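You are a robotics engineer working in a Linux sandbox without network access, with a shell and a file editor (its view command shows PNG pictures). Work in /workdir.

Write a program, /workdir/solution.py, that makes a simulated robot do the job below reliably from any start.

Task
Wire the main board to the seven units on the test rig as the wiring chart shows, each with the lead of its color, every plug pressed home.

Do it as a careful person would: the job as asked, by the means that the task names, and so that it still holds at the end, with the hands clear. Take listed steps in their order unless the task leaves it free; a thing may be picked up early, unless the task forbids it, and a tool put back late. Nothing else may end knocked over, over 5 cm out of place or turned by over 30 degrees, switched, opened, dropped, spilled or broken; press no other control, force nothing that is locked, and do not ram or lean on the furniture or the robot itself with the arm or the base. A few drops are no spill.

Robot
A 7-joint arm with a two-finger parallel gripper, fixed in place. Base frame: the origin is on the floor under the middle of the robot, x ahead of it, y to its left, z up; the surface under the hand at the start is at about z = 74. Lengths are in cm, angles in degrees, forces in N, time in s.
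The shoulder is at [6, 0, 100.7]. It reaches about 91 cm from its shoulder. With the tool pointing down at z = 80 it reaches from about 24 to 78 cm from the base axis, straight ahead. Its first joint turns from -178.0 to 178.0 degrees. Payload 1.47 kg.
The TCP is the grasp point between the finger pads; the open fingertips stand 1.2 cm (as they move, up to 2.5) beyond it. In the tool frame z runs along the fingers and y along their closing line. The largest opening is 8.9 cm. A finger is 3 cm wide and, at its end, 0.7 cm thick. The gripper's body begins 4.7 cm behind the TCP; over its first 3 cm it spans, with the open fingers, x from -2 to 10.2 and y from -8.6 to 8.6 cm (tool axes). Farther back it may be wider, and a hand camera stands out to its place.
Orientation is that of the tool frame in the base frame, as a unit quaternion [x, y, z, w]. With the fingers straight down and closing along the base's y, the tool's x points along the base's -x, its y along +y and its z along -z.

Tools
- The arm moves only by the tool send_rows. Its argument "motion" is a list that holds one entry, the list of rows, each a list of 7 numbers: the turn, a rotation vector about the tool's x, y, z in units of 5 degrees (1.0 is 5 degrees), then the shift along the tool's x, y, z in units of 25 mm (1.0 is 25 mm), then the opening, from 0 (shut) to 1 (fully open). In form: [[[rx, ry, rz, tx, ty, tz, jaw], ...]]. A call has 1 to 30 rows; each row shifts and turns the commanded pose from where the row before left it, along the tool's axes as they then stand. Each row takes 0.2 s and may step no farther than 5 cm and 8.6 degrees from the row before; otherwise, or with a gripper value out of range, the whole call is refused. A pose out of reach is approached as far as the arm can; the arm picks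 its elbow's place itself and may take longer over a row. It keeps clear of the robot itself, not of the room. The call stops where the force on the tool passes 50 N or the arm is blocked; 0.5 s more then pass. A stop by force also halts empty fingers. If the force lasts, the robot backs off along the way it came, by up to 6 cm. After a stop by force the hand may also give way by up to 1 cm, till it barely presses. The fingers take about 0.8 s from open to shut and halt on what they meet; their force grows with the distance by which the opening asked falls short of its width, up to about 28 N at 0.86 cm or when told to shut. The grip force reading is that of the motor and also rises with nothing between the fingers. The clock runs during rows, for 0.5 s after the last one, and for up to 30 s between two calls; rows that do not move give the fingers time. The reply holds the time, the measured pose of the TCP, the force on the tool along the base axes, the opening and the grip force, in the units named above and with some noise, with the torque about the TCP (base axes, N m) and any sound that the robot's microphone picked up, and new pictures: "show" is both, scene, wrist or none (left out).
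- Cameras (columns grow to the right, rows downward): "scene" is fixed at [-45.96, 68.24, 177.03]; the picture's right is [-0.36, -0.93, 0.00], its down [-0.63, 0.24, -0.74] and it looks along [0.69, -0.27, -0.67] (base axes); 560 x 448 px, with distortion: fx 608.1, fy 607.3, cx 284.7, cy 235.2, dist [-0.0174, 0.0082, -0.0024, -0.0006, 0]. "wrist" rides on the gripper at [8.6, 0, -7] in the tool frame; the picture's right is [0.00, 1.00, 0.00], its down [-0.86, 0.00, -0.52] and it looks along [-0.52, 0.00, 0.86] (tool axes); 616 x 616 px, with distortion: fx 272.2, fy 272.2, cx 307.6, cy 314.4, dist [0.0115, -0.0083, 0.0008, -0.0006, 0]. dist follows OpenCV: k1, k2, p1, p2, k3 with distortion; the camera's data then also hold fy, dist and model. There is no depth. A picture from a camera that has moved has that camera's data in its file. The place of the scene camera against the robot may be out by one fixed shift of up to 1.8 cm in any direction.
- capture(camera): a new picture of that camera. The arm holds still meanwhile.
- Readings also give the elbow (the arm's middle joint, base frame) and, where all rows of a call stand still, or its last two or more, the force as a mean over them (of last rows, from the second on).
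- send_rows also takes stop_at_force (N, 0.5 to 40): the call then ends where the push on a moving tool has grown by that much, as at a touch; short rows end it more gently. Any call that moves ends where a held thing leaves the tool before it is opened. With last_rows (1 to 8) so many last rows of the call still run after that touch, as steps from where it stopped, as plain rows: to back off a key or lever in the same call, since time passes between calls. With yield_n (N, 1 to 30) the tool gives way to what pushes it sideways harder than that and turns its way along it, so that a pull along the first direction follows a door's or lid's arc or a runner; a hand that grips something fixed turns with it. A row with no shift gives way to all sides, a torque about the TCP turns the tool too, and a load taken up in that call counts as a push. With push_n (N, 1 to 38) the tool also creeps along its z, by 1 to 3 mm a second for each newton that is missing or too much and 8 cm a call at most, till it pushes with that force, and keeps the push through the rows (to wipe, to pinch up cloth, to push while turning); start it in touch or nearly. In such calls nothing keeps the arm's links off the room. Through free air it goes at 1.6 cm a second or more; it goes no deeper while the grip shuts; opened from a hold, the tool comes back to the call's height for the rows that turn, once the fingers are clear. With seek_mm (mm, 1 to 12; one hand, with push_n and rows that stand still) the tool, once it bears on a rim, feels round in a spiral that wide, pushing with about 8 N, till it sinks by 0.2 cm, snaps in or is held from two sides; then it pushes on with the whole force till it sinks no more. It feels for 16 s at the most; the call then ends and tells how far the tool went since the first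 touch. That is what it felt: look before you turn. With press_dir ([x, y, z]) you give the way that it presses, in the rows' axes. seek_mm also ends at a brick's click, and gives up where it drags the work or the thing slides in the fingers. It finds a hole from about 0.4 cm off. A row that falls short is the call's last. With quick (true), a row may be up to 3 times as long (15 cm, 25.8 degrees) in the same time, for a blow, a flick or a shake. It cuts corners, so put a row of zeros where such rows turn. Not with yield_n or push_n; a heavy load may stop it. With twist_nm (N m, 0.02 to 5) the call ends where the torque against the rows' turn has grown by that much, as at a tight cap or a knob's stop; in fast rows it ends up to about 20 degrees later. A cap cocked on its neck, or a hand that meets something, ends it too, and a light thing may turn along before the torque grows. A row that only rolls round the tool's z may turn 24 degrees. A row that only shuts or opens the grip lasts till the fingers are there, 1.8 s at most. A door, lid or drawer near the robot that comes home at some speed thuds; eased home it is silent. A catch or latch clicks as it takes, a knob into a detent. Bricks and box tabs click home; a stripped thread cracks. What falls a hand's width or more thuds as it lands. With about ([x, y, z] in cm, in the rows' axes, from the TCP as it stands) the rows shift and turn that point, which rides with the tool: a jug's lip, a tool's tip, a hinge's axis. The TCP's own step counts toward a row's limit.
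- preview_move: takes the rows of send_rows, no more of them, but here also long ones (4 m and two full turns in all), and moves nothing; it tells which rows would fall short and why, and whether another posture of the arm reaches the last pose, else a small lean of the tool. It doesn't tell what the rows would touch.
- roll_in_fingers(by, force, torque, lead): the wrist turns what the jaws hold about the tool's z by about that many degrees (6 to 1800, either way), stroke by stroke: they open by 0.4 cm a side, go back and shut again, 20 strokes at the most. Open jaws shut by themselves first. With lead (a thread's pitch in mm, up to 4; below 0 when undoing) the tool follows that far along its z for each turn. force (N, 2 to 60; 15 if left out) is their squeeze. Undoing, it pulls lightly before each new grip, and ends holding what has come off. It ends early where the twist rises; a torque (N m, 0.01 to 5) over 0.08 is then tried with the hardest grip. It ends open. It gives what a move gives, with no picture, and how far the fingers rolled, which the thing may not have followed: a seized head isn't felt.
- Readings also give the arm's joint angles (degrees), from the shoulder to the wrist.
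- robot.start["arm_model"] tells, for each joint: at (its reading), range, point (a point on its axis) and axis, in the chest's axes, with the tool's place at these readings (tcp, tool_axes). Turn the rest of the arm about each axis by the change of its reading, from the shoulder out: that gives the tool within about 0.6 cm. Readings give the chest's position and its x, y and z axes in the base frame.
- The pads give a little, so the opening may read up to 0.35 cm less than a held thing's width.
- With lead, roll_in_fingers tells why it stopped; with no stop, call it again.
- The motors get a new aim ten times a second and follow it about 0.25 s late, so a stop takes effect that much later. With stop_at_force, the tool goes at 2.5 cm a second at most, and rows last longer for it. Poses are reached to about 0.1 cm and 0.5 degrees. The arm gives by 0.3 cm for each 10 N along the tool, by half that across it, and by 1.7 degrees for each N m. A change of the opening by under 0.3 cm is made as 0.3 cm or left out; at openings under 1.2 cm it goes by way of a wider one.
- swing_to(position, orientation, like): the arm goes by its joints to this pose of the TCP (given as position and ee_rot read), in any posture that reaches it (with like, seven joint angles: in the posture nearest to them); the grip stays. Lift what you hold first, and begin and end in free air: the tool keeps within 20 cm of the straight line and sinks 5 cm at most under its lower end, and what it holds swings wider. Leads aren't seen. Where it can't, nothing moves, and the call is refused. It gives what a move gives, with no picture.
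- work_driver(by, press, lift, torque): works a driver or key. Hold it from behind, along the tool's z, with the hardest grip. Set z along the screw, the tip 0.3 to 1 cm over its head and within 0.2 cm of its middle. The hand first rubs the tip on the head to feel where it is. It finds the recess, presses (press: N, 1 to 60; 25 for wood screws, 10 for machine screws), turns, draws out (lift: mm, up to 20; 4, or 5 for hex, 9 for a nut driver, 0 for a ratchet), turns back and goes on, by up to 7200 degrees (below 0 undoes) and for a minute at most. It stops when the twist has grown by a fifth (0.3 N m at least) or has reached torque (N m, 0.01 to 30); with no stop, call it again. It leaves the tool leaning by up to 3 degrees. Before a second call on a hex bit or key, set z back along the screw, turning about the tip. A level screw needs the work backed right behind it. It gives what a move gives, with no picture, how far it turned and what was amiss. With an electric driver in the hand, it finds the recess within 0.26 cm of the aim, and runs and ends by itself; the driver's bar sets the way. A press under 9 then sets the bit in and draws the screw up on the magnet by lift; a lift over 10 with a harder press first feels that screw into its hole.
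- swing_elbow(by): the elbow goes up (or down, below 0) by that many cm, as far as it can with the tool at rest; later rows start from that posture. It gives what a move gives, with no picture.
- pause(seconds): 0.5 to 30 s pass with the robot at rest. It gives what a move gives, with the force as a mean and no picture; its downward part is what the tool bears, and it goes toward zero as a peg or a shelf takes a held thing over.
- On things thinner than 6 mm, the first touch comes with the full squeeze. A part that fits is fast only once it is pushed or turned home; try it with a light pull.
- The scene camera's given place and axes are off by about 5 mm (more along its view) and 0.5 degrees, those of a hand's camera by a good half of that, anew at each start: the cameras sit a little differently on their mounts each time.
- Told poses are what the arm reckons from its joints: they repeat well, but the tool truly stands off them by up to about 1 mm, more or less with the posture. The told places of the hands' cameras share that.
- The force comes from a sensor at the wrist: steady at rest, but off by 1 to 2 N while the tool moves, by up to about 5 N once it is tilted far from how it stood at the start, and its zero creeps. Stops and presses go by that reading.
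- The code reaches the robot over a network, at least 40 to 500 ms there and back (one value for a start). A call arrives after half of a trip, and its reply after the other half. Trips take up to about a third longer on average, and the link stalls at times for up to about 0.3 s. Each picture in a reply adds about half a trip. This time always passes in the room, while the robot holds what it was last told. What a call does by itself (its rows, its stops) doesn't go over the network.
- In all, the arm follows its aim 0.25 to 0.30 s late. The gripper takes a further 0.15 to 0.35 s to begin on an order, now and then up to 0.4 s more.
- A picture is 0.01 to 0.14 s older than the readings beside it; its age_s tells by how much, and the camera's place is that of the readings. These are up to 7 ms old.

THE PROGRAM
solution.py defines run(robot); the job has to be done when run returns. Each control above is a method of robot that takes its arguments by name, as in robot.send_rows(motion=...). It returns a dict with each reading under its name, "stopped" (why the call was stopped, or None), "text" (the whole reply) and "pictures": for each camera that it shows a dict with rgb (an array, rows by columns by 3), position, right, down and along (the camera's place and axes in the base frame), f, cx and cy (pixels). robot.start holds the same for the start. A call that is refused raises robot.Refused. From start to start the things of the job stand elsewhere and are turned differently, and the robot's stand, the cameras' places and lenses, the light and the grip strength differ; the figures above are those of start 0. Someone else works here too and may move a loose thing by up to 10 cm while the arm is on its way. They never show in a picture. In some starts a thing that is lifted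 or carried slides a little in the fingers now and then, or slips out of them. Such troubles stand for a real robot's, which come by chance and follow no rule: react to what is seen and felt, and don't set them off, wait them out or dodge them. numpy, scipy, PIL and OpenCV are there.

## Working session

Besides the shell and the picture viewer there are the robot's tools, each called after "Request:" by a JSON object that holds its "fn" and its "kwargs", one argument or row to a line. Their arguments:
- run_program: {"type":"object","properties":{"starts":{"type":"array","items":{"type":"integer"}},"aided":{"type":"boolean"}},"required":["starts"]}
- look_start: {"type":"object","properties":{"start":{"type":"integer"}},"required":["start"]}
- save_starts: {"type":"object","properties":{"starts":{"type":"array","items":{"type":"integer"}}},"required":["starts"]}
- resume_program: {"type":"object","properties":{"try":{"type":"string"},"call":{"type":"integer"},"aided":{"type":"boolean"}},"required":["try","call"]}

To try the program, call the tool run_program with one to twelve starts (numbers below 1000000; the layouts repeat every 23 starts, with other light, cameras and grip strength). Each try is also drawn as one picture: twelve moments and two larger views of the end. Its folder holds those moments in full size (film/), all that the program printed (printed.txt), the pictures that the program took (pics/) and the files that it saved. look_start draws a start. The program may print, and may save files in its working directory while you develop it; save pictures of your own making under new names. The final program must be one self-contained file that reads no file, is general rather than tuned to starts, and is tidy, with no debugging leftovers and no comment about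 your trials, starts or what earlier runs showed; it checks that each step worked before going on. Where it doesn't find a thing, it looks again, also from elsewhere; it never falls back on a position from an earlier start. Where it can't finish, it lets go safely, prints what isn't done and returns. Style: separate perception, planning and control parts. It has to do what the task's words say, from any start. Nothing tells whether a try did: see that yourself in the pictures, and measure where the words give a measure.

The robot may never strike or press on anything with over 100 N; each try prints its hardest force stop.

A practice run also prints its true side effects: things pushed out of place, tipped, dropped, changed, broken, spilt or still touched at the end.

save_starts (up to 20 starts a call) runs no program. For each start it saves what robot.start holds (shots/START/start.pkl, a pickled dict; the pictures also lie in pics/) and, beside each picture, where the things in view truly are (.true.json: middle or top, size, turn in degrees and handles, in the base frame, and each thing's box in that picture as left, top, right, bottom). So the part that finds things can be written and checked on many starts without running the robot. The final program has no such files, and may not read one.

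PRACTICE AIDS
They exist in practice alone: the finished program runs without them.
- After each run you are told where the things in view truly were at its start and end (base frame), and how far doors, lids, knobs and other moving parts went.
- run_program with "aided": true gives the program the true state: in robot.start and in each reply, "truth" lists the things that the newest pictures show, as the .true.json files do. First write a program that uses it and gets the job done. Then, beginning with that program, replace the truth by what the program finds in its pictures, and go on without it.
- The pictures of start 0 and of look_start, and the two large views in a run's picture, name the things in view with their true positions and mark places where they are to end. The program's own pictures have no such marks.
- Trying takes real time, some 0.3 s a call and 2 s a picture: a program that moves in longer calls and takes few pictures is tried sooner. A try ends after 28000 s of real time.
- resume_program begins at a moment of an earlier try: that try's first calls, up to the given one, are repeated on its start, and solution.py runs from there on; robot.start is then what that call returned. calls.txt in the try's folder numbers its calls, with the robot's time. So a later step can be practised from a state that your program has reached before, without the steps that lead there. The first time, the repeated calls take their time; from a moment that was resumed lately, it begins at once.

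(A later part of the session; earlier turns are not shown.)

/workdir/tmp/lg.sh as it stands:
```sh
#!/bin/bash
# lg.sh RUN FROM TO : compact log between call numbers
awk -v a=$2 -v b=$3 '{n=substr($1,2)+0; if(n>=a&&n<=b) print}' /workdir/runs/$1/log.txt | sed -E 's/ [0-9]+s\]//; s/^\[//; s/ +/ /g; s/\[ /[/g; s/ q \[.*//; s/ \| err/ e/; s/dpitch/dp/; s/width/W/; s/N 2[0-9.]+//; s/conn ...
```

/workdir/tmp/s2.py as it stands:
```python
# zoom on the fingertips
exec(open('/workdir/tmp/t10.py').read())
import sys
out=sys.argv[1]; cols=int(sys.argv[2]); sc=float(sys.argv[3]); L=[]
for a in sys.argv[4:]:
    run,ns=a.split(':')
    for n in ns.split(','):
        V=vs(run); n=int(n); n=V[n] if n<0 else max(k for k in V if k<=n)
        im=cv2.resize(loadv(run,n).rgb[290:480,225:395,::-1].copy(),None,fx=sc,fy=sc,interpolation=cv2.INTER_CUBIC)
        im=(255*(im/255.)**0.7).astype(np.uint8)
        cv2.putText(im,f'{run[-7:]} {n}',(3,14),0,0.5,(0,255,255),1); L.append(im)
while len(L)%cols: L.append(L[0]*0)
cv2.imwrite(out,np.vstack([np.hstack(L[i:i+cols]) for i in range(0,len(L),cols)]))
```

```bash
cd /workdir; cat > tmp/t83.py <<'EOF'
import re,sys,glob
import numpy as np
np.set_printoptions(precision=2,suppress=True,linewidth=200)
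for f in sorted(glob.glob(f'/workdir/runs/{sys.argv[1]}/log.txt')):
    cur=None
    for l in open(f):
        if not l.startswith('[') or '] ' not in l: continue
        n=int(l[1:].split()[0]); t=l.split('] ',1)[1].strip()
        if t.startswith('rig'): print(f.split('/')[3],re.sub(r' +',' ',t.split('grip')[0]))
        if t.startswith('== connect'): cur=t.split()[2][:2]+('A' if 'board' in t else 'B'); cnt=0; P=[]
        elif t.startswith('inspect') and 'NONE' not in t: ins=re.sub(r' +',' ',t.split(']',1)[1].split('|')[0])
        elif t.startswith('grasped'): g=t.split(); lean=g[2]; w=float(g[4]); tipx=g[8]; W=float(g[10])
        elif t.startswith('carried'): side=t.split()[2]; err=re.sub(r' +',' ',t.split('err')[1]) if 'err' in t else ''; W2=float(t.split()[4])
        elif t.startswith('press'):
            cnt+=1; P.append(next((x.split('/')[0] for x in t.split()[1:] if float(re.match(r'-?\d+',x.split('/')[1])[0])>2.5),''))
        elif cur and (t.startswith('HOME') or t.startswith('IN')):
            if cnt>=int(sys.argv[2]) or t[0]=='I': print('  ',n,cur,f'x{cnt}',lean,side,'tipx',tipx,f'dW {W2-w:.2f}',ins,'err',err,re.sub(r' +',' ',t),'t',' '.join(P[:3]))
            cur=None
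EOF
python tmp/t83.py '022*' 3
```

```text
022_start23 rig [52.25 25.2 74.08] -45.0 mount [-0.16 0.26 -0.22] [-0.03 0.02 0.08] 
   200 grB x3 55 180 tipx -0.90 dW 0.05  [-113. 14. 3.] h 0.0 err  HOME off [ 0.14 -0.04 0.03] t 0.88 0.91 0.68
022_start24 rig [ 44.64 -14.03 74.1 ] -90.3 mount [ 0.18 -0.1 0.23] [0.17 0.15 0.02] 
   104 whB x3 55 180 tipx -0.68 dW 0.04  [-86. 14. -6.] h 0.0  err  [-0.03 -0.06 -0.07] dpitch -4 HOME off [0.26 0.15 0.2 ] t 0.74 0.73 0.66
   340 puB x1 68 0 tipx -0.86 dW 0.00  [151. 80. 23.] h 0.0  err  [-0.98 0. 0.27] dpitch -1 IN off [ 0.3 -0.39 0.64] t 1.15
   896 puB x6 67 0 tipx -0.73 dW 0.04  [89. 13. 2.] h 0.0  err  [-0.34 0.05 0.22] dpitch -12 HOME off [ 0.46 -0.14 0.02] t 0.97 0.98 1.02
022_start25 rig [44.78 -8.99 74.01] -90.0 mount [-0. 0.31 -0.06] [-0.29 -0.08 0.1 ] 
   183 grA x3 67 0 tipx -0.27 dW 0.02  [ 68. -4. 161.] h 0.0 err  IN off [ 0.34 -0.03 -0.41] t 0.92 0.89 1.51
   702 puA x4 68 180 tipx -0.34 dW -0.01  [75. -0. 0.] h 0.0  err  [-0.01 -0.02 -0.07] dpitch -3 HOME off [ 0.05 -0.03 0.09] t 0.80 0.80 0.85
022_start26 rig [ 54.76 -13.95 73.99] -90.3 mount [-0.04 -0.09 -0.37] [-0. 0.27 0.12] 
   122 whB x4 55 180 tipx -0.79 dW 0.03  [-92. 14. 2.] h 0.0  err  [-0.03 -0.01 0.03] dpitch -2 HOME off [-0.05 -0.06 -0.03] t 0.90 0.88 0.90
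   662 orB x1 58 -90 tipx -0.92 dW 0.00  [-70. 20. 179.] h 0.0 err  [-0.07 0.01 0.12] dpitch -4 IN off [ 0.1 -0.02 -0.17] t 0.80
022_start27 rig [ 49.71 -14.05 74.04] -90.0 mount [-0.05 0.13 -0.58] [-0.08 0.01 -0.01] 
   159 whB x8 53 180 tipx -0.23 dW 0.10  [-110. 6. 151.] h 0.0  err  [-0.21 -0.05 0.1 ] dpitch -2 IN off [-0.07 -0.1 -0.27] t 0.98 0.97 0.97
   652 whB x10 68 180 tipx -0.38 dW 0.04  [159. -0. 0.] h 0.0  err  [-0.11 -0.11 0.4 ] dpitch -8 HOME off [ 0.36 -0. -0.3 ] t 1.19 1.18 1.17
   1005 puB x13 68 0 tipx -0.85 dW 0.00  [ 143. 82. -169.] h 0.0  err  [-0.53 0.04 0.29] dpitch 0 HOME off [ 0.6 -0.04 -0.23] t 1.20 1.17 1.16
022_start28 rig [ 54.79 -19.02 74.04] -90.0 mount [ 0.14 -0.15 0.41] [-0.08 -0.09 0.04] 
   89 whA x5 62 0 tipx -0.46 dW 0.03  [90. -0. 0.] h 0.0  err  [-0.04 0. -0.08] dpitch -2 HOME off [-0.02 0.1 0.08] t 0.79 0.78 0.80
   166 whB x6 53 180 tipx -0.55 dW 0.03  [-85. 5. 19.] h 0.0  err  [-0.14 0.09 0.18] dpitch -3 HOME off [ 0.05 -0.06 -0.05] t 0.99 1.03 0.99
022_start29 rig [ 49.64 -14. 74.07] -90.2 mount [-0.25 0.09 -0.06] [ 0.08 -0.29 -0.02] 
022_start30 rig [54.61 -9. 74.05] -89.9 mount [-0.28 0.01 -0.36] [-0.05 -0.09 0.02] 
   143 whB x6 53 180 tipx -0.29 dW 0.17  [-90. 8. 16.] h 0.0  err  [-0.13 0.1 -0.02] dpitch -3 IN off [ 0.46 -0.02 0.44] t 0.80 0.77 0.73
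   505 whB x1 53 180 tipx -0.41 dW 0.11  [ 59. 9. 167.] h 0.0  err  [0.08 0.14 0.25] dpitch -10 IN off [1.17 0.4 1.09] t 2.08
022_start31 rig [ 54.79 -18.91 74.02] -90.1 mount [ 0.57 0.05 -0.06] [-0.01 -0.02 0.07] 
   88 whA x5 62 0 tipx -0.42 dW 0.00  [99. -0. 0.] h 0.0  err  [ 0.09 0.01 -0.02] dpitch -4 HOME off [-0.08 0.1 0.04] t 0.82 0.83 0.80
   149 whB x4 57 180 tipx -0.81 dW 0.04  [-84. 17. 4.] h 0.0  err  [-0.06 0.04 0.07] dpitch -2 HOME off [-0.03 -0.11 -0.06] t 0.91 0.93 0.93
   293 puA x4 68 180 tipx -0.41 dW 0.00  [82. -0. 0.] h 0.0  err  [ 0.05 0.03 -0.1 ] dpitch 0 HOME off [-0.1 -0.09 0.08] t 0.80 0.76 0.79
   587 blB x3 55 -90 tipx -0.97 dW 0.00  [-92. 27. 6.] h 0.0  err  [0. 0.04 0.01] dpitch -4 HOME off [ 0.23 -0.1 0.07] t 0.83 0.88 0.74
022_start32 rig [51.9 25.08 74.05] -44.8 mount [ 0.11 0.1 -0.34] [ 0.04 -0.01 0.11] 
   108 whA x4 68 0 tipx -0.42 dW 0.03  [ 8. -0. 0.] h 0.0  err  [0.12 0.11 0.13] dpitch -2 HOME off [-0.08 -0.34 -0.11] t 0.97 0.97 1.00
   370 puA x7 68 180 tipx -0.42 dW 0.03  [11. -0. 0.] h 0.0  err  [-0.02 -0.03 0.29] dpitch -1 HOME off [ 0.09 0.33 -0.17] t 1.12 1.05 1.07
   670 blB x1 51 -90 tipx -0.99 dW 0.00  [ -94. 19. -177.] h 0.0  err  [ 0.12 -0.16 0.15] dpitch -5 IN off [ 0.31 0.09 -0.17] t 0.82
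022_start33 rig [ 44.67 -18.96 74.06] -89.9 mount [0. 0.02 0.06] [-0.05 -0.13 -0.02] 
   596 orB x3 61 -90 tipx -0.49 dW 0.00  [-90. 38. 130.] h 0.0 err  HOME off [0.21 0.03 0.13] t 0.76 0.79 0.63
022_start34 rig [59.63 -8.89 74.08] -90.1 mount [0.34 0.09 0.1 ] [-0.16 -0.01 -0.06] 
```

```bash
cd /workdir; ls runs/022_start25/v1[3-9]*.pkl runs/022_start25/v2[0-3]*.pkl runs/022_start26/v6[3-9]*.pkl runs/022_start26/v7[0-3]*.pkl runs/022_start32/v6[4-9]*.pkl | sed 's#.*/v##; s/.pkl//' | tr '\n' ' '; tmp/lg.sh 022_start26 630 725 200;  tmp/lg.sh 022_start32 640 730 200; python tmp/s2.py tmp/a.png 5 1.75 022_start25:149,158,183,188,206 022_start26:645,662,668,693,724 022_start32:650,670,676,690,725
```

```text
130 132 134 137 139 145 149 158 183 188 206 211 632 636 662 667 693 698 724 735 737 640 644 670 675 630 grasped lean 58 w 1.4 open 3.0 tipx -0.92 W 1.4  e [-0.07 0.02 0.06] dp -3
632 carried side -90 w 1.4 e [-0.07 0.01 0.12] dp -4
661 press 1.08/0 0.88/2 0.80/5 0.71/7 0.65/10 0.61/13 0.55/15 0.50/18 0.43/21 0.13/18r-4 0.11/23 -0.02/23r-4 -0.16/23r-4 -0.28/24r-4 -0.05/22r+8 0.16/21r+6 0.29/23r+5 0.37/22r+5 0.11/20r-8 0.11/24 0.1
662 IN off [0.1 -0.02 -0.17]
692 press 0.91/-0 0.78/3 0.73/6 0.61/8 0.45/10 0.39/13 0.34/14 0.29/17 0.15/18 0.13/23 -0.00/22r-4 -0.10/22r-4 -0.16/24r-4 -0.20/27r-4 0.03/24r+8 0.06/20r+6 0.04/25 0.15/24r+5 0.22/23r+5 0.03/22r-8 0.
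693 IN off [0.12 -0.02 -0.1 ]
723 press 0.85/0 0.75/3 0.61/6 0.54/10 0.49/13 0.28/13 0.25/15 0.20/17 0.05/18 0.04/23 -0.05/21r-4 -0.13/22r-4 -0.12/24r-4 -0.21/28r-4 -0.02/24r+8 0.01/21r+6 0.11/20r+5 0.10/24 0.17/23r+5 -0.05/21r-8 
724 IN off [0.06 -0.03 -0.06]
724 SETBACK other_end the plug did not go home w 1.4
640 carried side -90 w 1.4 e [0.12 -0.16 0.15] dp -5
669 press 1.08/0 0.96/2 0.82/4 0.77/6 0.68/9 0.59/10 0.57/13 0.52/16 0.50/20 0.43/22 0.30/24r-4 0.18/24r-4 0.03/25r-4 -0.15/26r-4 0.12/25r+8 0.30/26r+6 0.43/24r+5 0.48/23r+5 0.19/21r-8 0.18/24 0.17/29
670 IN off [0.31 0.09 -0.17]
685 press 0.90/0 0.63/0 0.53/3 0.54/7 0.53/12 0.53/15 0.52/20
695 press 0.94/0 0.63/0 0.61/3 0.59/7 0.58/12 0.56/14 0.55/19
718 press 0.65/-0 0.46/1 0.34/4 0.26/7 0.18/10 0.17/15 0.11/17 0.03/20 -0.03/22 -0.19/20r-4 -0.19/22 -0.35/23r-4 -0.51/24r-4 -0.61/25r-4 -0.34/24r+8 -0.15/25r+6 -0.09/23r+5 -0.43/15snapr+5 -0.43/20 -0
718 HOME off [0.22 0.06 0.41]
727 scan (-36, 6) orange:(-36,-16)(-36,13)
727 == board orange
```

View /workdir/tmp/a.png

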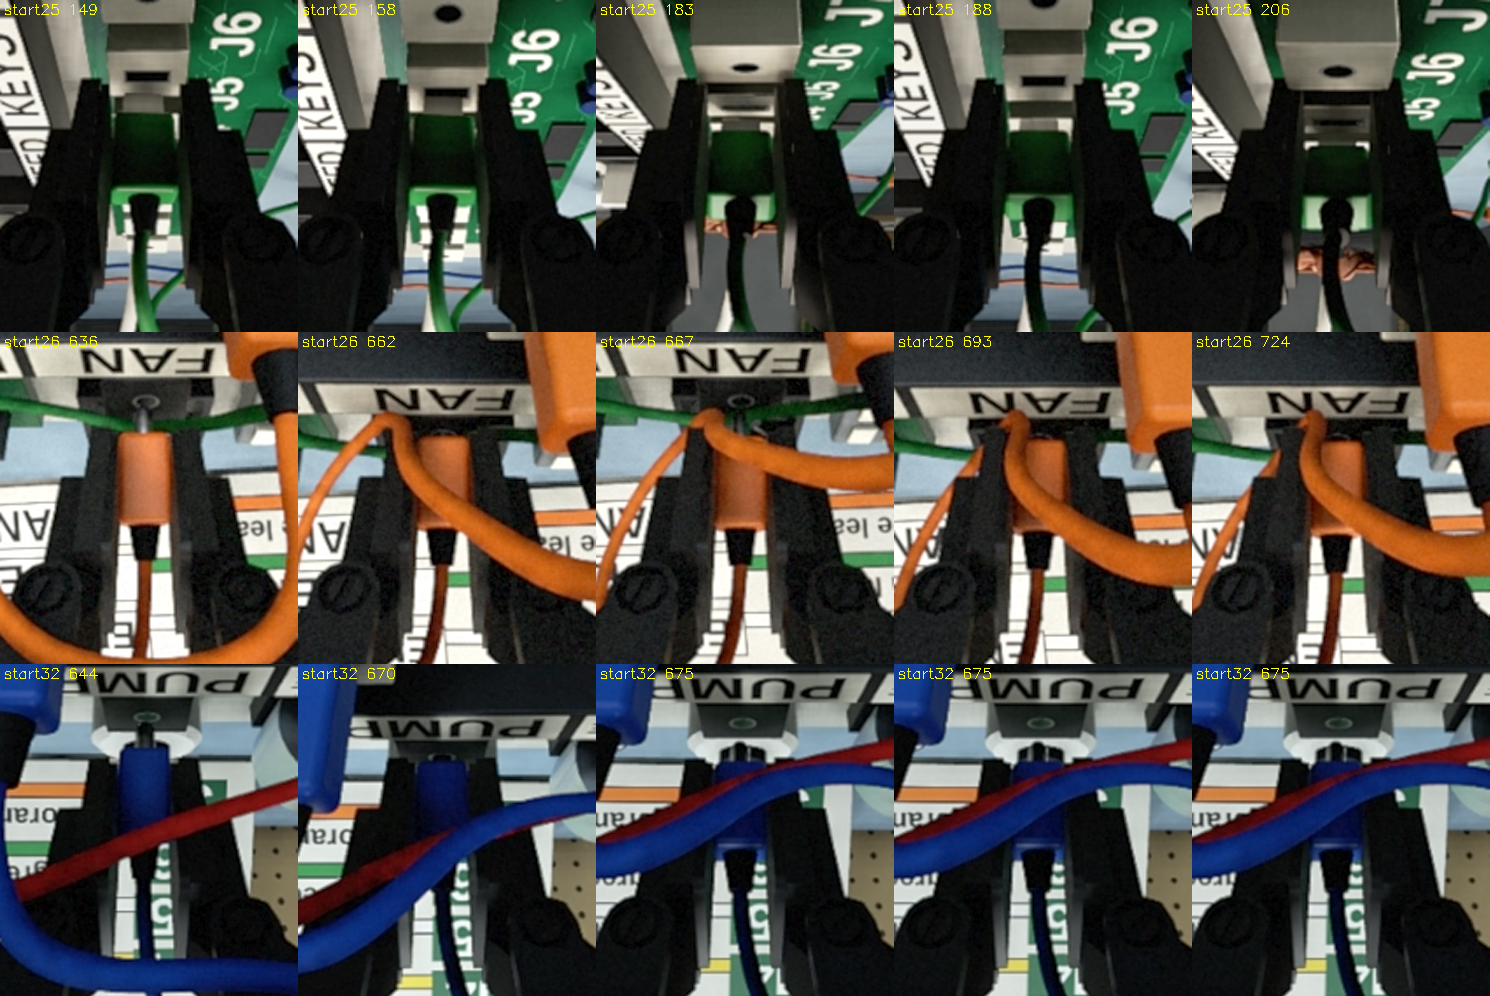

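```bash
cd /workdir; wc -l src/*; cat mk.sh; cat src/a_geom.py src/b1_view.py src/b2_rig.py
```

```text
  110 src/a_geom.py
   99 src/b1_view.py
  101 src/b2_rig.py
   83 src/b3_chart.py
  275 src/b4_plug.py
  198 src/c_kin.py
  311 src/c_plan.py
  154 src/d_arm.py
  545 src/e_job.py
 1876 total
#!/bin/bash
# usage: mk.sh [dev]
cd /workdir; cat src/[a-e]*.py > solution.py; [ -n "$1" ] && cat tmp/$1.py >> solution.py; python -m py_compile solution.py && wc -l solution.py
import contextlib
import itertools
from collections import namedtuple

import cv2
import numpy as np
from scipy.optimize import least_squares, linear_sum_assignment
from scipy.spatial.transform import Rotation

# ---------------------------------------------------------------- geometry

UP = np.array([0.0, 0.0, 1.0])
BENCH_Z = 74.0


class Pose(namedtuple("Pose", "p R")):
    """A rigid transform: position in cm and rotation matrix."""

    def __matmul__(self, other):
        return Pose(self.p + self.R @ other.p, self.R @ other.R)

    def inverse(self):
        return Pose(-self.R.T @ self.p, self.R.T)

    def out(self, points):
        """Points given in this frame, in the parent's frame."""
        return np.asarray(points, float) @ self.R.T + self.p

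    def into(self, points):
        """Points given in the parent's frame, in this frame."""
        return (np.asarray(points, float) - self.p) @ self.R

    def moved(self, shift):
        """Shifted along the parent's axes."""
        return Pose(self.p + np.asarray(shift, float), self.R)

    def at(self, point):
        """Shifted along its own axes."""
        return Pose(self.out(point), self.R)

    def turned(self, axis, degrees):
        """Turned about one of its own axes."""
        return Pose(self.p, self.R @ turn(axis, degrees))


STILL = Pose(np.zeros(3), np.eye(3))


def unit(vector):
    vector = np.asarray(vector, float)
    return vector / np.linalg.norm(vector, axis=-1, keepdims=True)


def turn(axis, degrees):
    return Rotation.from_rotvec(unit(axis) * np.radians(degrees)).as_matrix()


def rotvec(matrix):
    return Rotation.from_matrix(matrix).as_rotvec()


def from_rotvec(vector):
    return Rotation.from_rotvec(vector).as_matrix()


def angle_between(first, second):
    """The angle in degrees between two rotation matrices."""
    return float(np.degrees(np.linalg.norm(rotvec(first.T @ second))))


def axes(z, x):
    """The rotation whose third axis is z and whose first axis is nearest to x."""
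    z = unit(z)
    y = unit(np.cross(z, x))
    return np.column_stack([np.cross(y, z), y, z])


def level(degrees):
    """The level unit vector with this heading."""
    return np.array([np.cos(np.radians(degrees)), np.sin(np.radians(degrees)), 0.0])


def heading(vector):
    return float(np.degrees(np.arctan2(vector[1], vector[0])))


def wrap(degrees):
    return (degrees + 180.0) % 360.0 - 180.0


def blend(first, second, share):
    return Pose(first.p + share * (second.p - first.p),
                first.R @ from_rotvec(share * rotvec(first.R.T @ second.R)))


def apart(first, second):
    """How far two poses are apart, with 6 degrees counting as 1 cm."""
    return float(np.linalg.norm(first.p - second.p)) + angle_between(first.R, second.R) / 6


def subdivide(start, waypoints, step, swing):
    """Poses along the waypoints, at most `step` cm and `swing` degrees apart."""
    poses = []
    for goal in waypoints:
        count = int(max(1, np.ceil(np.linalg.norm(goal.p - start.p) / step),
                        np.ceil(angle_between(start.R, goal.R) / swing)))
        poses += [blend(start, goal, (i + 1) / count) for i in range(count)]
        start = goal
    return poses


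# ---------------------------------------------------------------- perception: pictures

# Each lead's plastic in dim light: its range of hue in degrees and its least saturation; then how bright light
# shifts the hue and lowers the saturation. White is told apart otherwise.
HUES = {"red": (-14, 8, 0.52, 3, 0.12), "orange": (10, 33, 0.52, 8, 0.12), "yellow": (39, 62, 0.5, 6, 0.12),
        "green": (108, 141, 0.48, 0, 0.15), "blue": (218, 243, 0.54, -6, 0.06), "purple": (249, 295, 0.44, 0, 0.14)}


class View:
    """A picture with the camera that took it."""

    def __init__(self, picture, mount=None, rig=None):
        self.rgb, self.rig = picture["rgb"], rig
        self.matrix = np.array([[picture["f"], 0, picture["cx"]],
                                [0, picture.get("fy", picture["f"]), picture["cy"]], [0, 0, 1]])
        self.dist = np.array(picture.get("dist", np.zeros(5)), float)
        told = np.column_stack([picture["right"], picture["down"], picture["along"]])
        self.told = Pose(np.array(picture["position"], float), from_rotvec(rotvec(told)))
        self.camera = self.told if mount is None else self.told @ mount
        self.hsv = cv2.cvtColor(cv2.GaussianBlur(self.rgb.astype(np.float32) / 255, (0, 0), 0.6), cv2.COLOR_RGB2HSV)
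        self.kept = {}

    def layers(self, colour):
        """An image of four layers: likeness to a lead's colour, darkness, not hidden by the hand, not before the rig."""
        if colour not in self.kept:
            clear, plain = np.ones((2, *self.rgb.shape[:2]), np.float32)
            clear[520:] = 0
            if self.rig is not None:
                rows, cols = np.indices(plain.shape)[:, ::2, ::2]
                place = self.rig.into(self.on_level(np.column_stack([cols.ravel(), rows.ravel()]), BENCH_Z + 0.4))
                plain = cv2.resize(np.float32((abs(place[:, 0]) > 23) | (abs(place[:, 1] - 3.5) > 11)).reshape(rows.shape),
                                   plain.shape[::-1])
            self.kept[colour] = np.dstack([likeness(self, colour) * clear, darkness(self), clear, plain]).astype(np.float32)
        return self.kept[colour]

    def project(self, points, camera=None):
        """Pixels of points in the base frame; far outside the picture for what is behind the camera."""
        local = (camera or self.camera).into(points)
        depth = np.maximum(local[..., 2], 1e-3)
        x, y = local[..., 0] / depth, local[..., 1] / depth
        k1, k2, p1, p2, k3 = self.dist
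        r2 = np.minimum(x * x + y * y, 3.0)
        gain = 1 + r2 * (k1 + r2 * (k2 + r2 * k3))
        bent = np.stack([x * gain + 2 * p1 * x * y + p2 * (r2 + 2 * x * x),
                         y * gain + p1 * (r2 + 2 * y * y) + 2 * p2 * x * y], axis=-1)
        return np.clip(bent * np.diag(self.matrix)[:2] + self.matrix[:2, 2], -9999, 9999)

    def rays(self, pixels):
        flat = cv2.undistortPoints(np.asarray(pixels, float).reshape(-1, 1, 2), self.matrix, self.dist)[:, 0]
        return unit(np.column_stack([flat, np.ones(len(flat))]) @ self.camera.R.T)

    def on_level(self, pixels, z):
        """Where the pixels' rays meet the level plane at height z."""
        rays = self.rays(pixels)
        return self.camera.p + rays * (z - self.camera.p[2]) / np.minimum(rays[:, 2:], -1e-3)

    def scale(self, points):
        """Pixels per cm at these points."""
        return self.matrix[0, 0] / np.maximum(self.camera.into(points)[..., 2], 1.0)

    def sample(self, image, points):
        """The image's values at a 2-D array of points; 0 outside the picture."""
        pixels = self.project(points).astype(np.float32)
        return cv2.remap(image, pixels[..., 0], pixels[..., 1], cv2.INTER_LINEAR)


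def grid(frame, xs, ys):
    """Points in the frame's x-y plane; rows follow ys and columns follow xs."""
    x, y = np.meshgrid(xs, ys)
    return frame.out(np.stack([x, y, np.zeros_like(x)], axis=-1))


def hue_mask(hsv, low, high, saturation):
    return ((hsv[..., 0] - low) % 360 <= high - low) & (hsv[..., 1] >= saturation) & (hsv[..., 2] > 0.06)


def disc(radius):
    return cv2.getStructuringElement(cv2.MORPH_ELLIPSE, (2 * radius + 1, 2 * radius + 1))


def locate_board(view):
    """The rig's rough frame from the green main board in one picture, and how well the board shows."""
    pitch = 0.5
    xs, ys = np.arange(0, 100, pitch), np.arange(-80, 80, pitch)
    green = hue_mask(view.hsv, 115, 180, 0.35).astype(np.float32)
    flat = view.sample(green, grid(Pose(UP * (BENCH_Z + 1.8), np.eye(3)), xs, ys))
    offsets = grid(Pose(np.zeros(3), np.eye(3)), *[np.arange(-19, 19.1, pitch)] * 2)
    found = []
    for angle in range(0, 180, 3):
        beyond = np.maximum(abs(offsets @ level(angle)) - 14, abs(offsets @ level(angle + 90)) - 4.5)
        inside, ring = beyond < 0, (beyond > 0.5) & (beyond < 3.5)
        scores = cv2.filter2D(flat, -1, inside / inside.sum() - 2 * ring / ring.sum(), borderType=cv2.BORDER_CONSTANT)
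        _, score, _, (col, row) = cv2.minMaxLoc(scores)
        middle = np.array([xs[col], ys[row], BENCH_Z])
        facing = angle if level(angle + 90) @ middle > 0 else angle + 180
        found.append((Pose(middle + 1.8 * level(facing + 90), turn(UP, facing)), score))
    return max(found, key=lambda item: item[1])


# ---------------------------------------------------------------- perception: the rig

# The rig's frame: origin on the bench under J4, x along the row toward J7, y toward the units.
# The board's sockets come first, from J1 on; then the units' sockets, in the same direction.
COUNT = 7
SOCKETS = np.array([[3.6 * (i - 3), 0.0, 3.8] for i in range(COUNT)] +
                   [[6.4 * (i - 3), 6.8, 3.4] for i in range(COUNT)])
PATCH_PITCH = 0.05


def on_rig(rig, place):
    along, away, _ = rig.into(place)
    return abs(along) < 23 and -7.5 < away < 14.5


def grey(view):
    return view.rgb.astype(np.float32).mean(axis=2)


def peak(scores):
    """The column and row of the highest score, to a fraction of a pixel, and that score."""
    _, best, _, (col, row) = cv2.minMaxLoc(scores)
    place = np.array([col, row], float)
    if 0 < col < scores.shape[1] - 1 and 0 < row < scores.shape[0] - 1:
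        for axis, (a, b) in enumerate((scores[row, [col - 1, col + 1]], scores[[row - 1, row + 1], col])):
            place[axis] += 0.5 * (a - b) / min(a - 2 * best + b, -1e-9)
    return place, best


def align_row(view, rig):
    """The rig's frame, refined by the row of white sockets, and how well they match."""
    pitch, reach = 0.1, 4.0
    xs, ys = np.arange(-13.2, 13.25, pitch), np.arange(-1.8, 1.85, pitch)
    x, y = np.meshgrid((xs + 1.8) % 3.6 - 1.8, ys)
    pattern = (np.maximum(abs(x), abs(y)) < 1.25) & (np.hypot(x, y) > 0.4) & (abs(xs) < 12.2)
    whiteness = view.rgb.min(axis=2).astype(np.float32)
    found = []
    for angle in np.arange(-7.0, 7.1, 1.0):
        frame = rig @ Pose(UP * SOCKETS[0, 2], turn(UP, angle))
        flat = view.sample(whiteness, grid(frame, np.arange(xs[0] - reach, xs[-1] + reach, pitch),
                                           np.arange(ys[0] - reach, ys[-1] + reach, pitch)))
        place, score = peak(cv2.matchTemplate(flat, pattern.astype(np.float32), cv2.TM_CCOEFF_NORMED))
        found.append((Pose(frame.out(np.r_[place * pitch - reach, -SOCKETS[0, 2]]), frame.R), score))
    return max(found, key=lambda item: item[1])


def mouth_pattern(on_board, slot):
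    """What a socket's mouth looks like: dark in white on the board, a bright rim in black at a unit."""
    x, y = np.meshgrid(*[np.arange(-0.95, 0.96, PATCH_PITCH)] * 2)
    beyond = np.maximum(abs(x) - 0.33, abs(y) - 0.72) if slot else np.hypot(x, y) - 0.34
    pattern = beyond > 0 if on_board else np.where(beyond > 0.06, 0.35, np.where(beyond > -0.03, 1.0, 0.0))
    return cv2.GaussianBlur(pattern.astype(np.float32), (0, 0), 1.2)


def spot_mouths(view, rig, reach):
    """For each socket mouth seen near its expected place: its number, its pixel and whether it is a slot."""
    image, spots = grey(view), []
    steps = np.arange(-0.95 - reach, 0.96 + reach, PATCH_PITCH)
    for index, place in enumerate(SOCKETS):
        frame = rig @ Pose(place, np.eye(3))
        if view.scale(frame.p) < 9:
            continue
        patch = view.sample(image, grid(frame, steps, steps))
        matches = [peak(cv2.matchTemplate(patch, mouth_pattern(index < COUNT, slot), cv2.TM_CCOEFF_NORMED))
                   for slot in (False, True)]
        slot = bool(matches[1][1] > matches[0][1])
        shift, score = matches[slot]
        if score > (0.8 if index < COUNT else 0.55):
            spots.append((index, view.project(frame.out(np.r_[shift * PATCH_PITCH - reach, 0])), slot))
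    return spots


def calibrate(views, rig):
    """The rig's frame and the hand camera's mounting error from views in different wrist poses.

    Also returns each socket's balance of votes for being a slot, and how many views agree with the result."""
    def unpack(x):
        return rig @ Pose(x[:3], turn(UP, x[3])), Pose(x[4:7], from_rotvec(np.radians(x[7:10])))

    def misses(x):
        frame, mount = unpack(x)
        return [view.project(frame.out(SOCKETS[index]), view.told @ mount) - pixel for view, index, pixel, _ in spots]

    def residuals(x):
        return np.r_[np.ravel(misses(x)), x[4:7] / 0.3, x[7:10] / 0.3]

    x = np.zeros(10)
    for reach in (0.9, 0.5):
        frame, mount = unpack(x)
        for view in views:
            view.camera = view.told @ mount
        spots = [(view, *spot) for view in views for spot in spot_mouths(view, frame, reach)]
        x = least_squares(residuals, x, loss="soft_l1", f_scale=0.7).x
    frame, mount = unpack(x)
    good = [spot for spot, miss in zip(spots, misses(x)) if np.linalg.norm(miss) < 2.5]
    slots = [sum(1 if slot else -1 for _, index, _, slot in good if index == i) for i in range(len(SOCKETS))]
    for view in views:
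        view.camera = view.told @ mount
    return frame, mount, slots, sum(sum(spot[0] is view for spot in good) >= 5 for view in views)
```

```bash
cd /workdir; cat src/b4_plug.py
```

```text
# ---------------------------------------------------------------- perception: plugs and leads

# A plug's frame: origin in the middle of its body, z toward its pin, y across its wider faces.
ROUND_BODY, FLAT_BODY = np.array([0.7, 0.7, 1.2]), np.array([0.6, 0.9, 1.2])
PIN_LENGTH, BOOT_LENGTH = 0.9, 0.9
# The motions that a fit may use, as shifts along and turns about the plug's own axes.
ANY_WAY, SLIDING = np.eye(6), np.eye(6)[1:4]
IN_SOCKET = np.array([[0, 0, 1, 0, 0, 0], [0, 1.5, 0, 1, 0, 0], [-1.5, 0, 0, 0, 1, 0], [0, 0, 0, 0, 0, 1]])

Lead = namedtuple("Lead", "colour body board unit")


def ramp(values, zero, one):
    return np.clip((values - zero) / (one - zero), 0, 1)


def likeness(view, colour):
    """How much each pixel looks like a lead's plastic, from 0 to 1."""
    hue, saturation, value = np.moveaxis(view.hsv, 2, 0)
    if colour != "white":
        low, high, least, drift, fade = HUES[colour]
        return (ramp(abs(wrap(hue - (low + high) / 2 - drift * ramp(value, 0.6, 1.0))) - (high - low) / 2, 3, -3)
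                * ramp(saturation - least + fade * ramp(value, 0.3, 0.75), -0.1, 0.1) * ramp(value, 0.04, 0.08))
    bench = hue_mask(view.hsv, 185, 220, 0.1).astype(np.float32) + 1e-6
    around = cv2.blur(np.dstack([saturation * bench, value * bench, bench]), (61, 61))
    tint, shine = around[..., 0] / around[..., 2], around[..., 1] / around[..., 2]
    bluish = abs(wrap(hue - 205)) < 70
    return (ramp(saturation / np.where(bluish, np.clip(tint, 0.12, 0.4), 0.4), 0.65, 0.35)
            * ramp(value / (shine + 1e-3), 0.3, 0.5)).astype(np.float32)


def darkness(view):
    """How much each pixel looks like a plug's black boot, from 0 to 1."""
    value = view.hsv[..., 2]
    around = cv2.morphologyEx(value, cv2.MORPH_CLOSE, np.ones((31, 31), np.uint8))
    return ramp(value / np.clip(around, 0.1, 0.6), 0.55, 0.2)


def coverage(rgb, alike, pitch):
    """The share of each pixel that a plug covers, from the mix of its colour with the bench's."""
    inner = cv2.erode(np.uint8(alike > 0.8), disc(round(0.2 / pitch))) > 0
    if min(inner.sum(), (alike < 0.2).sum()) < 3:
        return alike
    colours = [np.median(rgb[inner], axis=0), np.median(rgb[alike < 0.2], axis=0)]
    own, bench = np.moveaxis(np.maximum(rgb @ np.linalg.pinv(colours), 0), 2, 0)
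    share = np.maximum(own / (own + bench + 0.03), own / np.maximum(cv2.dilate(own, disc(round(0.2 / pitch))), 0.4))
    return ramp(share, 0.25, 0.75) * cv2.dilate(alike, disc(round(0.45 / pitch)))


def ray_gap(origins, rays, half):
    """By how much each ray passes outside a box round the origin; below 0 where it goes through."""
    a, b = [1, 2, 0], [2, 0, 1]
    first, second = rays[a], rays[b]
    gaps = abs(origins[a] * second - origins[b] * first) - half[a, None] * abs(second) - half[b, None] * abs(first)
    return (gaps / np.sqrt(first ** 2 + second ** 2 + 1e-9)).max(axis=0)


class Outline:
    """The pictures round one place, against which a plug's pose is scored and fitted."""

    def __init__(self, views, lead, centre, pitch):
        self.lead, self.pitch = lead, pitch
        steps = np.arange(-2.9, 2.91, pitch)
        parts = []
        for view in views:
            points = grid(Pose(centre, axes(centre - view.camera.p, view.camera.R[:, 0])), steps, steps)
            blur = 0.5 * pitch * view.scale(centre)
            layers, rgb = (view.sample(cv2.GaussianBlur(image, (0, 0), blur), points)
                           for image in (view.layers(lead.colour), np.float32(view.rgb) / 255))
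            if pitch < 0.1 and lead.colour != "white":
                layers[..., 0] += layers[..., 3] * (coverage(rgb, layers[..., 0].copy(), pitch) - layers[..., 0])
            rays = unit(points.reshape(-1, 3) - view.camera.p)
            soft = np.hypot(0.7 * pitch, 0.8 / view.scale(centre))
            parts.append(np.column_stack([layers.reshape(-1, 4), rays, np.tile(np.r_[view.camera.p, soft], (len(rays), 1))]))
        table = np.vstack(parts)
        table = table[table[:, 2] > 0.99].T.astype(np.float32)
        self.colour, self.dark, _, self.plain = table[:4]
        self.rays, self.origins, self.soft = table[4:7], table[7:10], table[10]

    def draw(self, pose):
        """Where a plug in this pose shows its colour, its boot and its pin, and each ray's gap to its body."""
        R, body = pose.R.T.astype(np.float32), self.lead.body
        origins, rays = R @ (self.origins - pose.p[:, None].astype(np.float32)), R @ self.rays

        def cover(along, half, rounding):
            gap = ray_gap(origins - np.float32([[0], [0], [along]]), rays, np.float32(half) - rounding) - rounding
            return 0.5 - 0.5 * np.tanh(gap / (1.2 * self.soft)), gap

        shell, gap = cover(0, body, 0.25)
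        boot = cover(-body[2] - BOOT_LENGTH / 2, [0.33, 0.33, BOOT_LENGTH / 2], 0.25)[0]
        pin = cover(body[2] + PIN_LENGTH / 2, [*np.where(body[:2] > 0.8, 0.6, 0.2), PIN_LENGTH / 2], 0.12)[0]
        cord = cover(-body[2] - BOOT_LENGTH - 0.5, [0.2, 0.2, 0.6], 0.15)[0]
        boot = boot * (1 - np.where(origins[2] > -body[2], shell, cord * (origins[2] < -body[2] - BOOT_LENGTH)))
        pin = pin * (1 - shell * (origins[2] < body[2]))
        return np.maximum(shell * (1 - pin), cord) * (1 - boot), boot, pin, gap

    def misses(self, pose):
        """Colour missing inside the body, colour beyond it before the bare bench, and light on the boot."""
        shell, boot, pin, _ = self.draw(pose)
        excused = np.maximum(1 - self.plain, pin) if self.lead.colour == "white" else 0.7 * (1 - self.plain)
        colour = (shell - self.colour) * np.where(shell < self.colour, 1 - excused, 1)
        return self.pitch * np.r_[colour, 0.7 * np.maximum(boot - self.dark, 0)]

    def cost(self, pose):
        return float((self.misses(pose) ** 2).sum())

    def fit(self, pose, freedom, rounds, height=None):
        """The best pose near this one; with `height`, its lowest point stays that far over the bench."""
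        def nudged(step):
            moved = pose @ Pose(step[:3], from_rotvec(step[3:]))
            return moved if height is None else moved.moved(UP * (height - hover(self.lead, moved)))

        for _ in range(rounds):
            misses = self.misses(nudged(np.zeros(6)))
            slopes = np.array([self.misses(nudged(0.02 * step)) - misses for step in freedom]) / 0.02
            pose = nudged(-np.linalg.solve(slopes @ slopes.T + 0.02 * np.eye(len(freedom)), slopes @ misses) @ freedom)
        return pose

    def quality(self, pose):
        """Near 1 where the colour fills the outline and ends at it, and the boot is dark."""
        shell, boot, _, gap = self.draw(pose)
        inside, ring = (shell > 0.8) & (gap < 0), ((gap > 0.15) & (gap < 0.5)) * (0.1 + self.plain)
        if inside.sum() * self.pitch ** 2 < 1.0:
            return 0.0
        pale = ((boot > 0.6) * (1 - self.dark)).sum() / ((boot > 0.6).sum() + 0.1 / self.pitch ** 2)
        return float(self.colour[inside].mean() - (self.colour * ring).sum() / (ring.sum() + 1e-3) - 0.3 * pale)


def hover(lead, plug):
    """How high a plug's lowest point is over the bench."""
    slopes = abs(plug.R[2])
    body, tip = slopes @ lead.body, -plug.R[2, 2] * (lead.body[2] + PIN_LENGTH) + 0.15
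    return plug.p[2] - max(body, tip) - BENCH_Z


def plug_axes(yaw, pitch=0.0, roll=0.0):
    """A plug that points along a heading, dipped by `pitch`; without roll its x is up."""
    return axes(level(yaw), UP) @ turn([0, 1, 0], -pitch) @ turn(UP, roll)


def fit_lying(view, lead, centre):
    """The pose of a plug that lies flat near a place, and its quality."""
    rough = Outline([view], lead, centre, 0.2)
    guesses = sorted((Pose(centre, plug_axes(yaw)) for yaw in range(0, 360, 20)), key=rough.cost)
    best = min((rough.fit(guess, SLIDING, 5) for guess in guesses[:2]), key=rough.cost)
    fine = Outline([view], lead, best.p, 0.09)
    pose = fine.fit(best, SLIDING, 5)
    return pose, fine.quality(pose)


def fit_standing(views, lead, centre):
    """The pose of a plug in whatever attitude near a place, and its quality."""
    rough = Outline(views, lead, centre, 0.2)
    guesses = sorted((Pose(centre, plug_axes(*angles))
                      for angles in itertools.product(range(0, 360, 20), (0, 30, 60), (0, 45, 90, 135))), key=rough.cost)
    pose = min((rough.fit(guess, ANY_WAY, 5) for guess in guesses[:10]), key=lambda fit: rough.cost(fit) + max(fit.R[2, 2], 0))
    fine = Outline(views, lead, pose.p, 0.09)
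    pose = fine.fit(pose, ANY_WAY, 4)
    height = 0.0 if hover(lead, pose) < 0.35 else None
    pose = min((fine.fit(pose.turned(UP, roll), ANY_WAY, 6, height) for roll in (0, 45, 90, 135)), key=fine.cost)
    if height is not None and abs(pose.R[2, 2]) < 0.1:
        flat = fine.fit(Pose(pose.p, plug_axes(heading(pose.R[:, 2]))), SLIDING, 5, height)
        pose = flat if fine.cost(flat) < fine.cost(pose) + 0.25 * len(views) else pose
    return pose, fine.quality(pose)


def follow_plug(view, lead, plug, width):
    """A known plug's pose after a small shift over the bench; None if it no longer shows there.

    `width` is the size of its body along the pose's y."""
    lead = lead._replace(body=np.array([lead.body[:2].sum() - width / 2, width / 2, lead.body[2]]))
    pose = plug
    for pitch in (0.25, 0.09):
        outline = Outline([view], lead, pose.p, pitch)
        pose = outline.fit(pose, SLIDING, 5, hover(lead, plug))
    return pose if outline.quality(pose) > 0.45 and np.linalg.norm(pose.p - plug.p) < 1.5 else None


def presence(views, lead, socket, seat, mouths):
    """How clearly a plug shows in its socket; well below 0 where it doesn't, or the socket's bare mouth does.

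    A white plug stands out poorly from the board's white sockets."""
    rough, fine = (Outline(views, lead, seat.p, pitch) for pitch in (0.2, 0.1))
    pose = fine.fit(min((rough.fit(seat.turned(UP, roll), IN_SOCKET, 3)
                         for roll in ((0,) if lead.body is FLAT_BODY else (0, 30, 60))), key=rough.cost), IN_SOCKET, 5)
    return fine.quality(pose) + 0.3 * (lead.colour == "white" and socket < COUNT) - mouths.count((socket, lead.body is FLAT_BODY))


def blobs(view, lead, z):
    """The pixels at which something of the lead's colour and of a plug's size shows, about at height z."""
    mask = view.layers(lead.colour)[..., 0] > 0.5
    depth = cv2.distanceTransform(mask.astype(np.uint8), cv2.DIST_L2, 5)
    peaks = (depth >= cv2.dilate(depth, disc(5))) & (depth > 1.9)
    if not peaks.any():
        return []
    pixels = np.argwhere(peaks)[:, ::-1]
    scales = view.scale(view.on_level(pixels, z))
    radii = depth[peaks] / scales
    found = []
    for index in np.argsort(-radii):
        pixel, scale = pixels[index], scales[index]
        if 0.42 < radii[index] < 1.7 and all(np.linalg.norm(pixel - other) > 1.8 * scale for other in found):
            near = np.argwhere(depth > 0.6 * radii[index] * scale)[:, ::-1]
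            found.append(near[np.linalg.norm(near - pixel, axis=1) < 1.5 * scale].mean(axis=0))
    return found


def crossing(first, first_ray, second, second_ray):
    """The point at which two rays come nearest, and how far apart they are there."""
    depths = np.linalg.lstsq(np.column_stack([first_ray, -second_ray]), second - first, rcond=None)[0]
    a, b = first + depths[0] * first_ray, second + depths[1] * second_ray
    return (a + b) / 2, float(np.linalg.norm(a - b))


def lying_plugs(view, lead, allowed):
    """The lead's plugs that one view shows on the bench, the clearest first."""
    found = []
    for pixel in blobs(view, lead, BENCH_Z + 0.7):
        place = view.on_level([pixel], BENCH_Z + lead.body[0])[0]
        if allowed(place, view):
            found.append(fit_lying(view, lead, place))
    return distinct(found, 0.6)


def standing_plugs(views, lead, allowed):
    """The lead's plugs in whatever attitude, from two views, the clearest first.

    Parts of the rig can look much like a plug, so one that lies there has to show more clearly."""
    rays = [[view.rays([pixel])[0] for pixel in blobs(view, lead, BENCH_Z + 1.2)] for view in views]
    found = []
    for first, second in itertools.product(*rays):
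        place, miss = crossing(views[0].camera.p, first, views[1].camera.p, second)
        if miss < 0.8 and -0.3 < place[2] - BENCH_Z < 10 and all(allowed(place, view) for view in views):
            found.append(fit_standing(views, lead, place))
    return distinct([(pose, quality - 0.17 * on_rig(views[0].rig, pose.p))
                     for pose, quality in found if allowed(pose.p, views[0])], 0.55)


def distinct(found, least):
    kept = []
    for pose, quality in sorted(found, key=lambda item: -item[1]):
        if quality > least and all(np.linalg.norm(pose.p - other.p) > 1.5 for other in kept):
            kept.append(pose)
    return kept[:2]


def foreign(view, others, points):
    """How much each of these points looks like one of the other leads, leaving aside the grey fringes of things."""
    shown = [cv2.morphologyEx(view.layers(other.colour)[..., 0], cv2.MORPH_OPEN,
                              np.ones((2, 2) if other.colour == "white" else (1, 1))) for other in others]
    return np.max([view.sample(image, points) for image in shown] + [0 * points[..., 0]], axis=0)


def crowded(view, plug, others):
    """Whether another lead lies where the fingers would come down beside this plug."""
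    floor = Pose(np.r_[plug.p[:2], BENCH_Z + 0.3], axes(UP, plug.R[:, 2]))
    return foreign(view, others, grid(floor, np.arange(-1.8, 0.8, 0.1), np.arange(-2.3, 2.31, 0.1))).mean() > 0.025


def buried_length(view, lead, ends, others):
    """For how many cm other leads lie over the cord between these two plugs."""
    pitch = 0.15
    first, last = (end.out([0, 0, -2.2]) * [1, 1, 0] + UP * (BENCH_Z + 0.25) for end in ends)
    points = grid(Pose(first, axes(UP, last - first)), np.arange(0, np.linalg.norm(last - first) + pitch, pitch),
                  np.arange(-60, 61) * pitch)
    own = view.sample(view.layers(lead.colour), points)[..., 0]
    rows = np.arange(len(own))
    bends = 0.05 * (rows[:, None] - rows) ** 2.0
    cost, buried = 0.3 * abs(rows - 60.0), np.zeros(len(rows))
    for shown, covered in zip(own.T, np.maximum(foreign(view, others, points) - own, 0).T):
        origin = np.argmin(cost + bends, axis=1)
        cost, buried = cost[origin] + bends[rows, origin] + 1 - shown, buried[origin] + covered * pitch
    return float(buried[np.argmin(cost + 0.3 * abs(rows - 60.0))])
```

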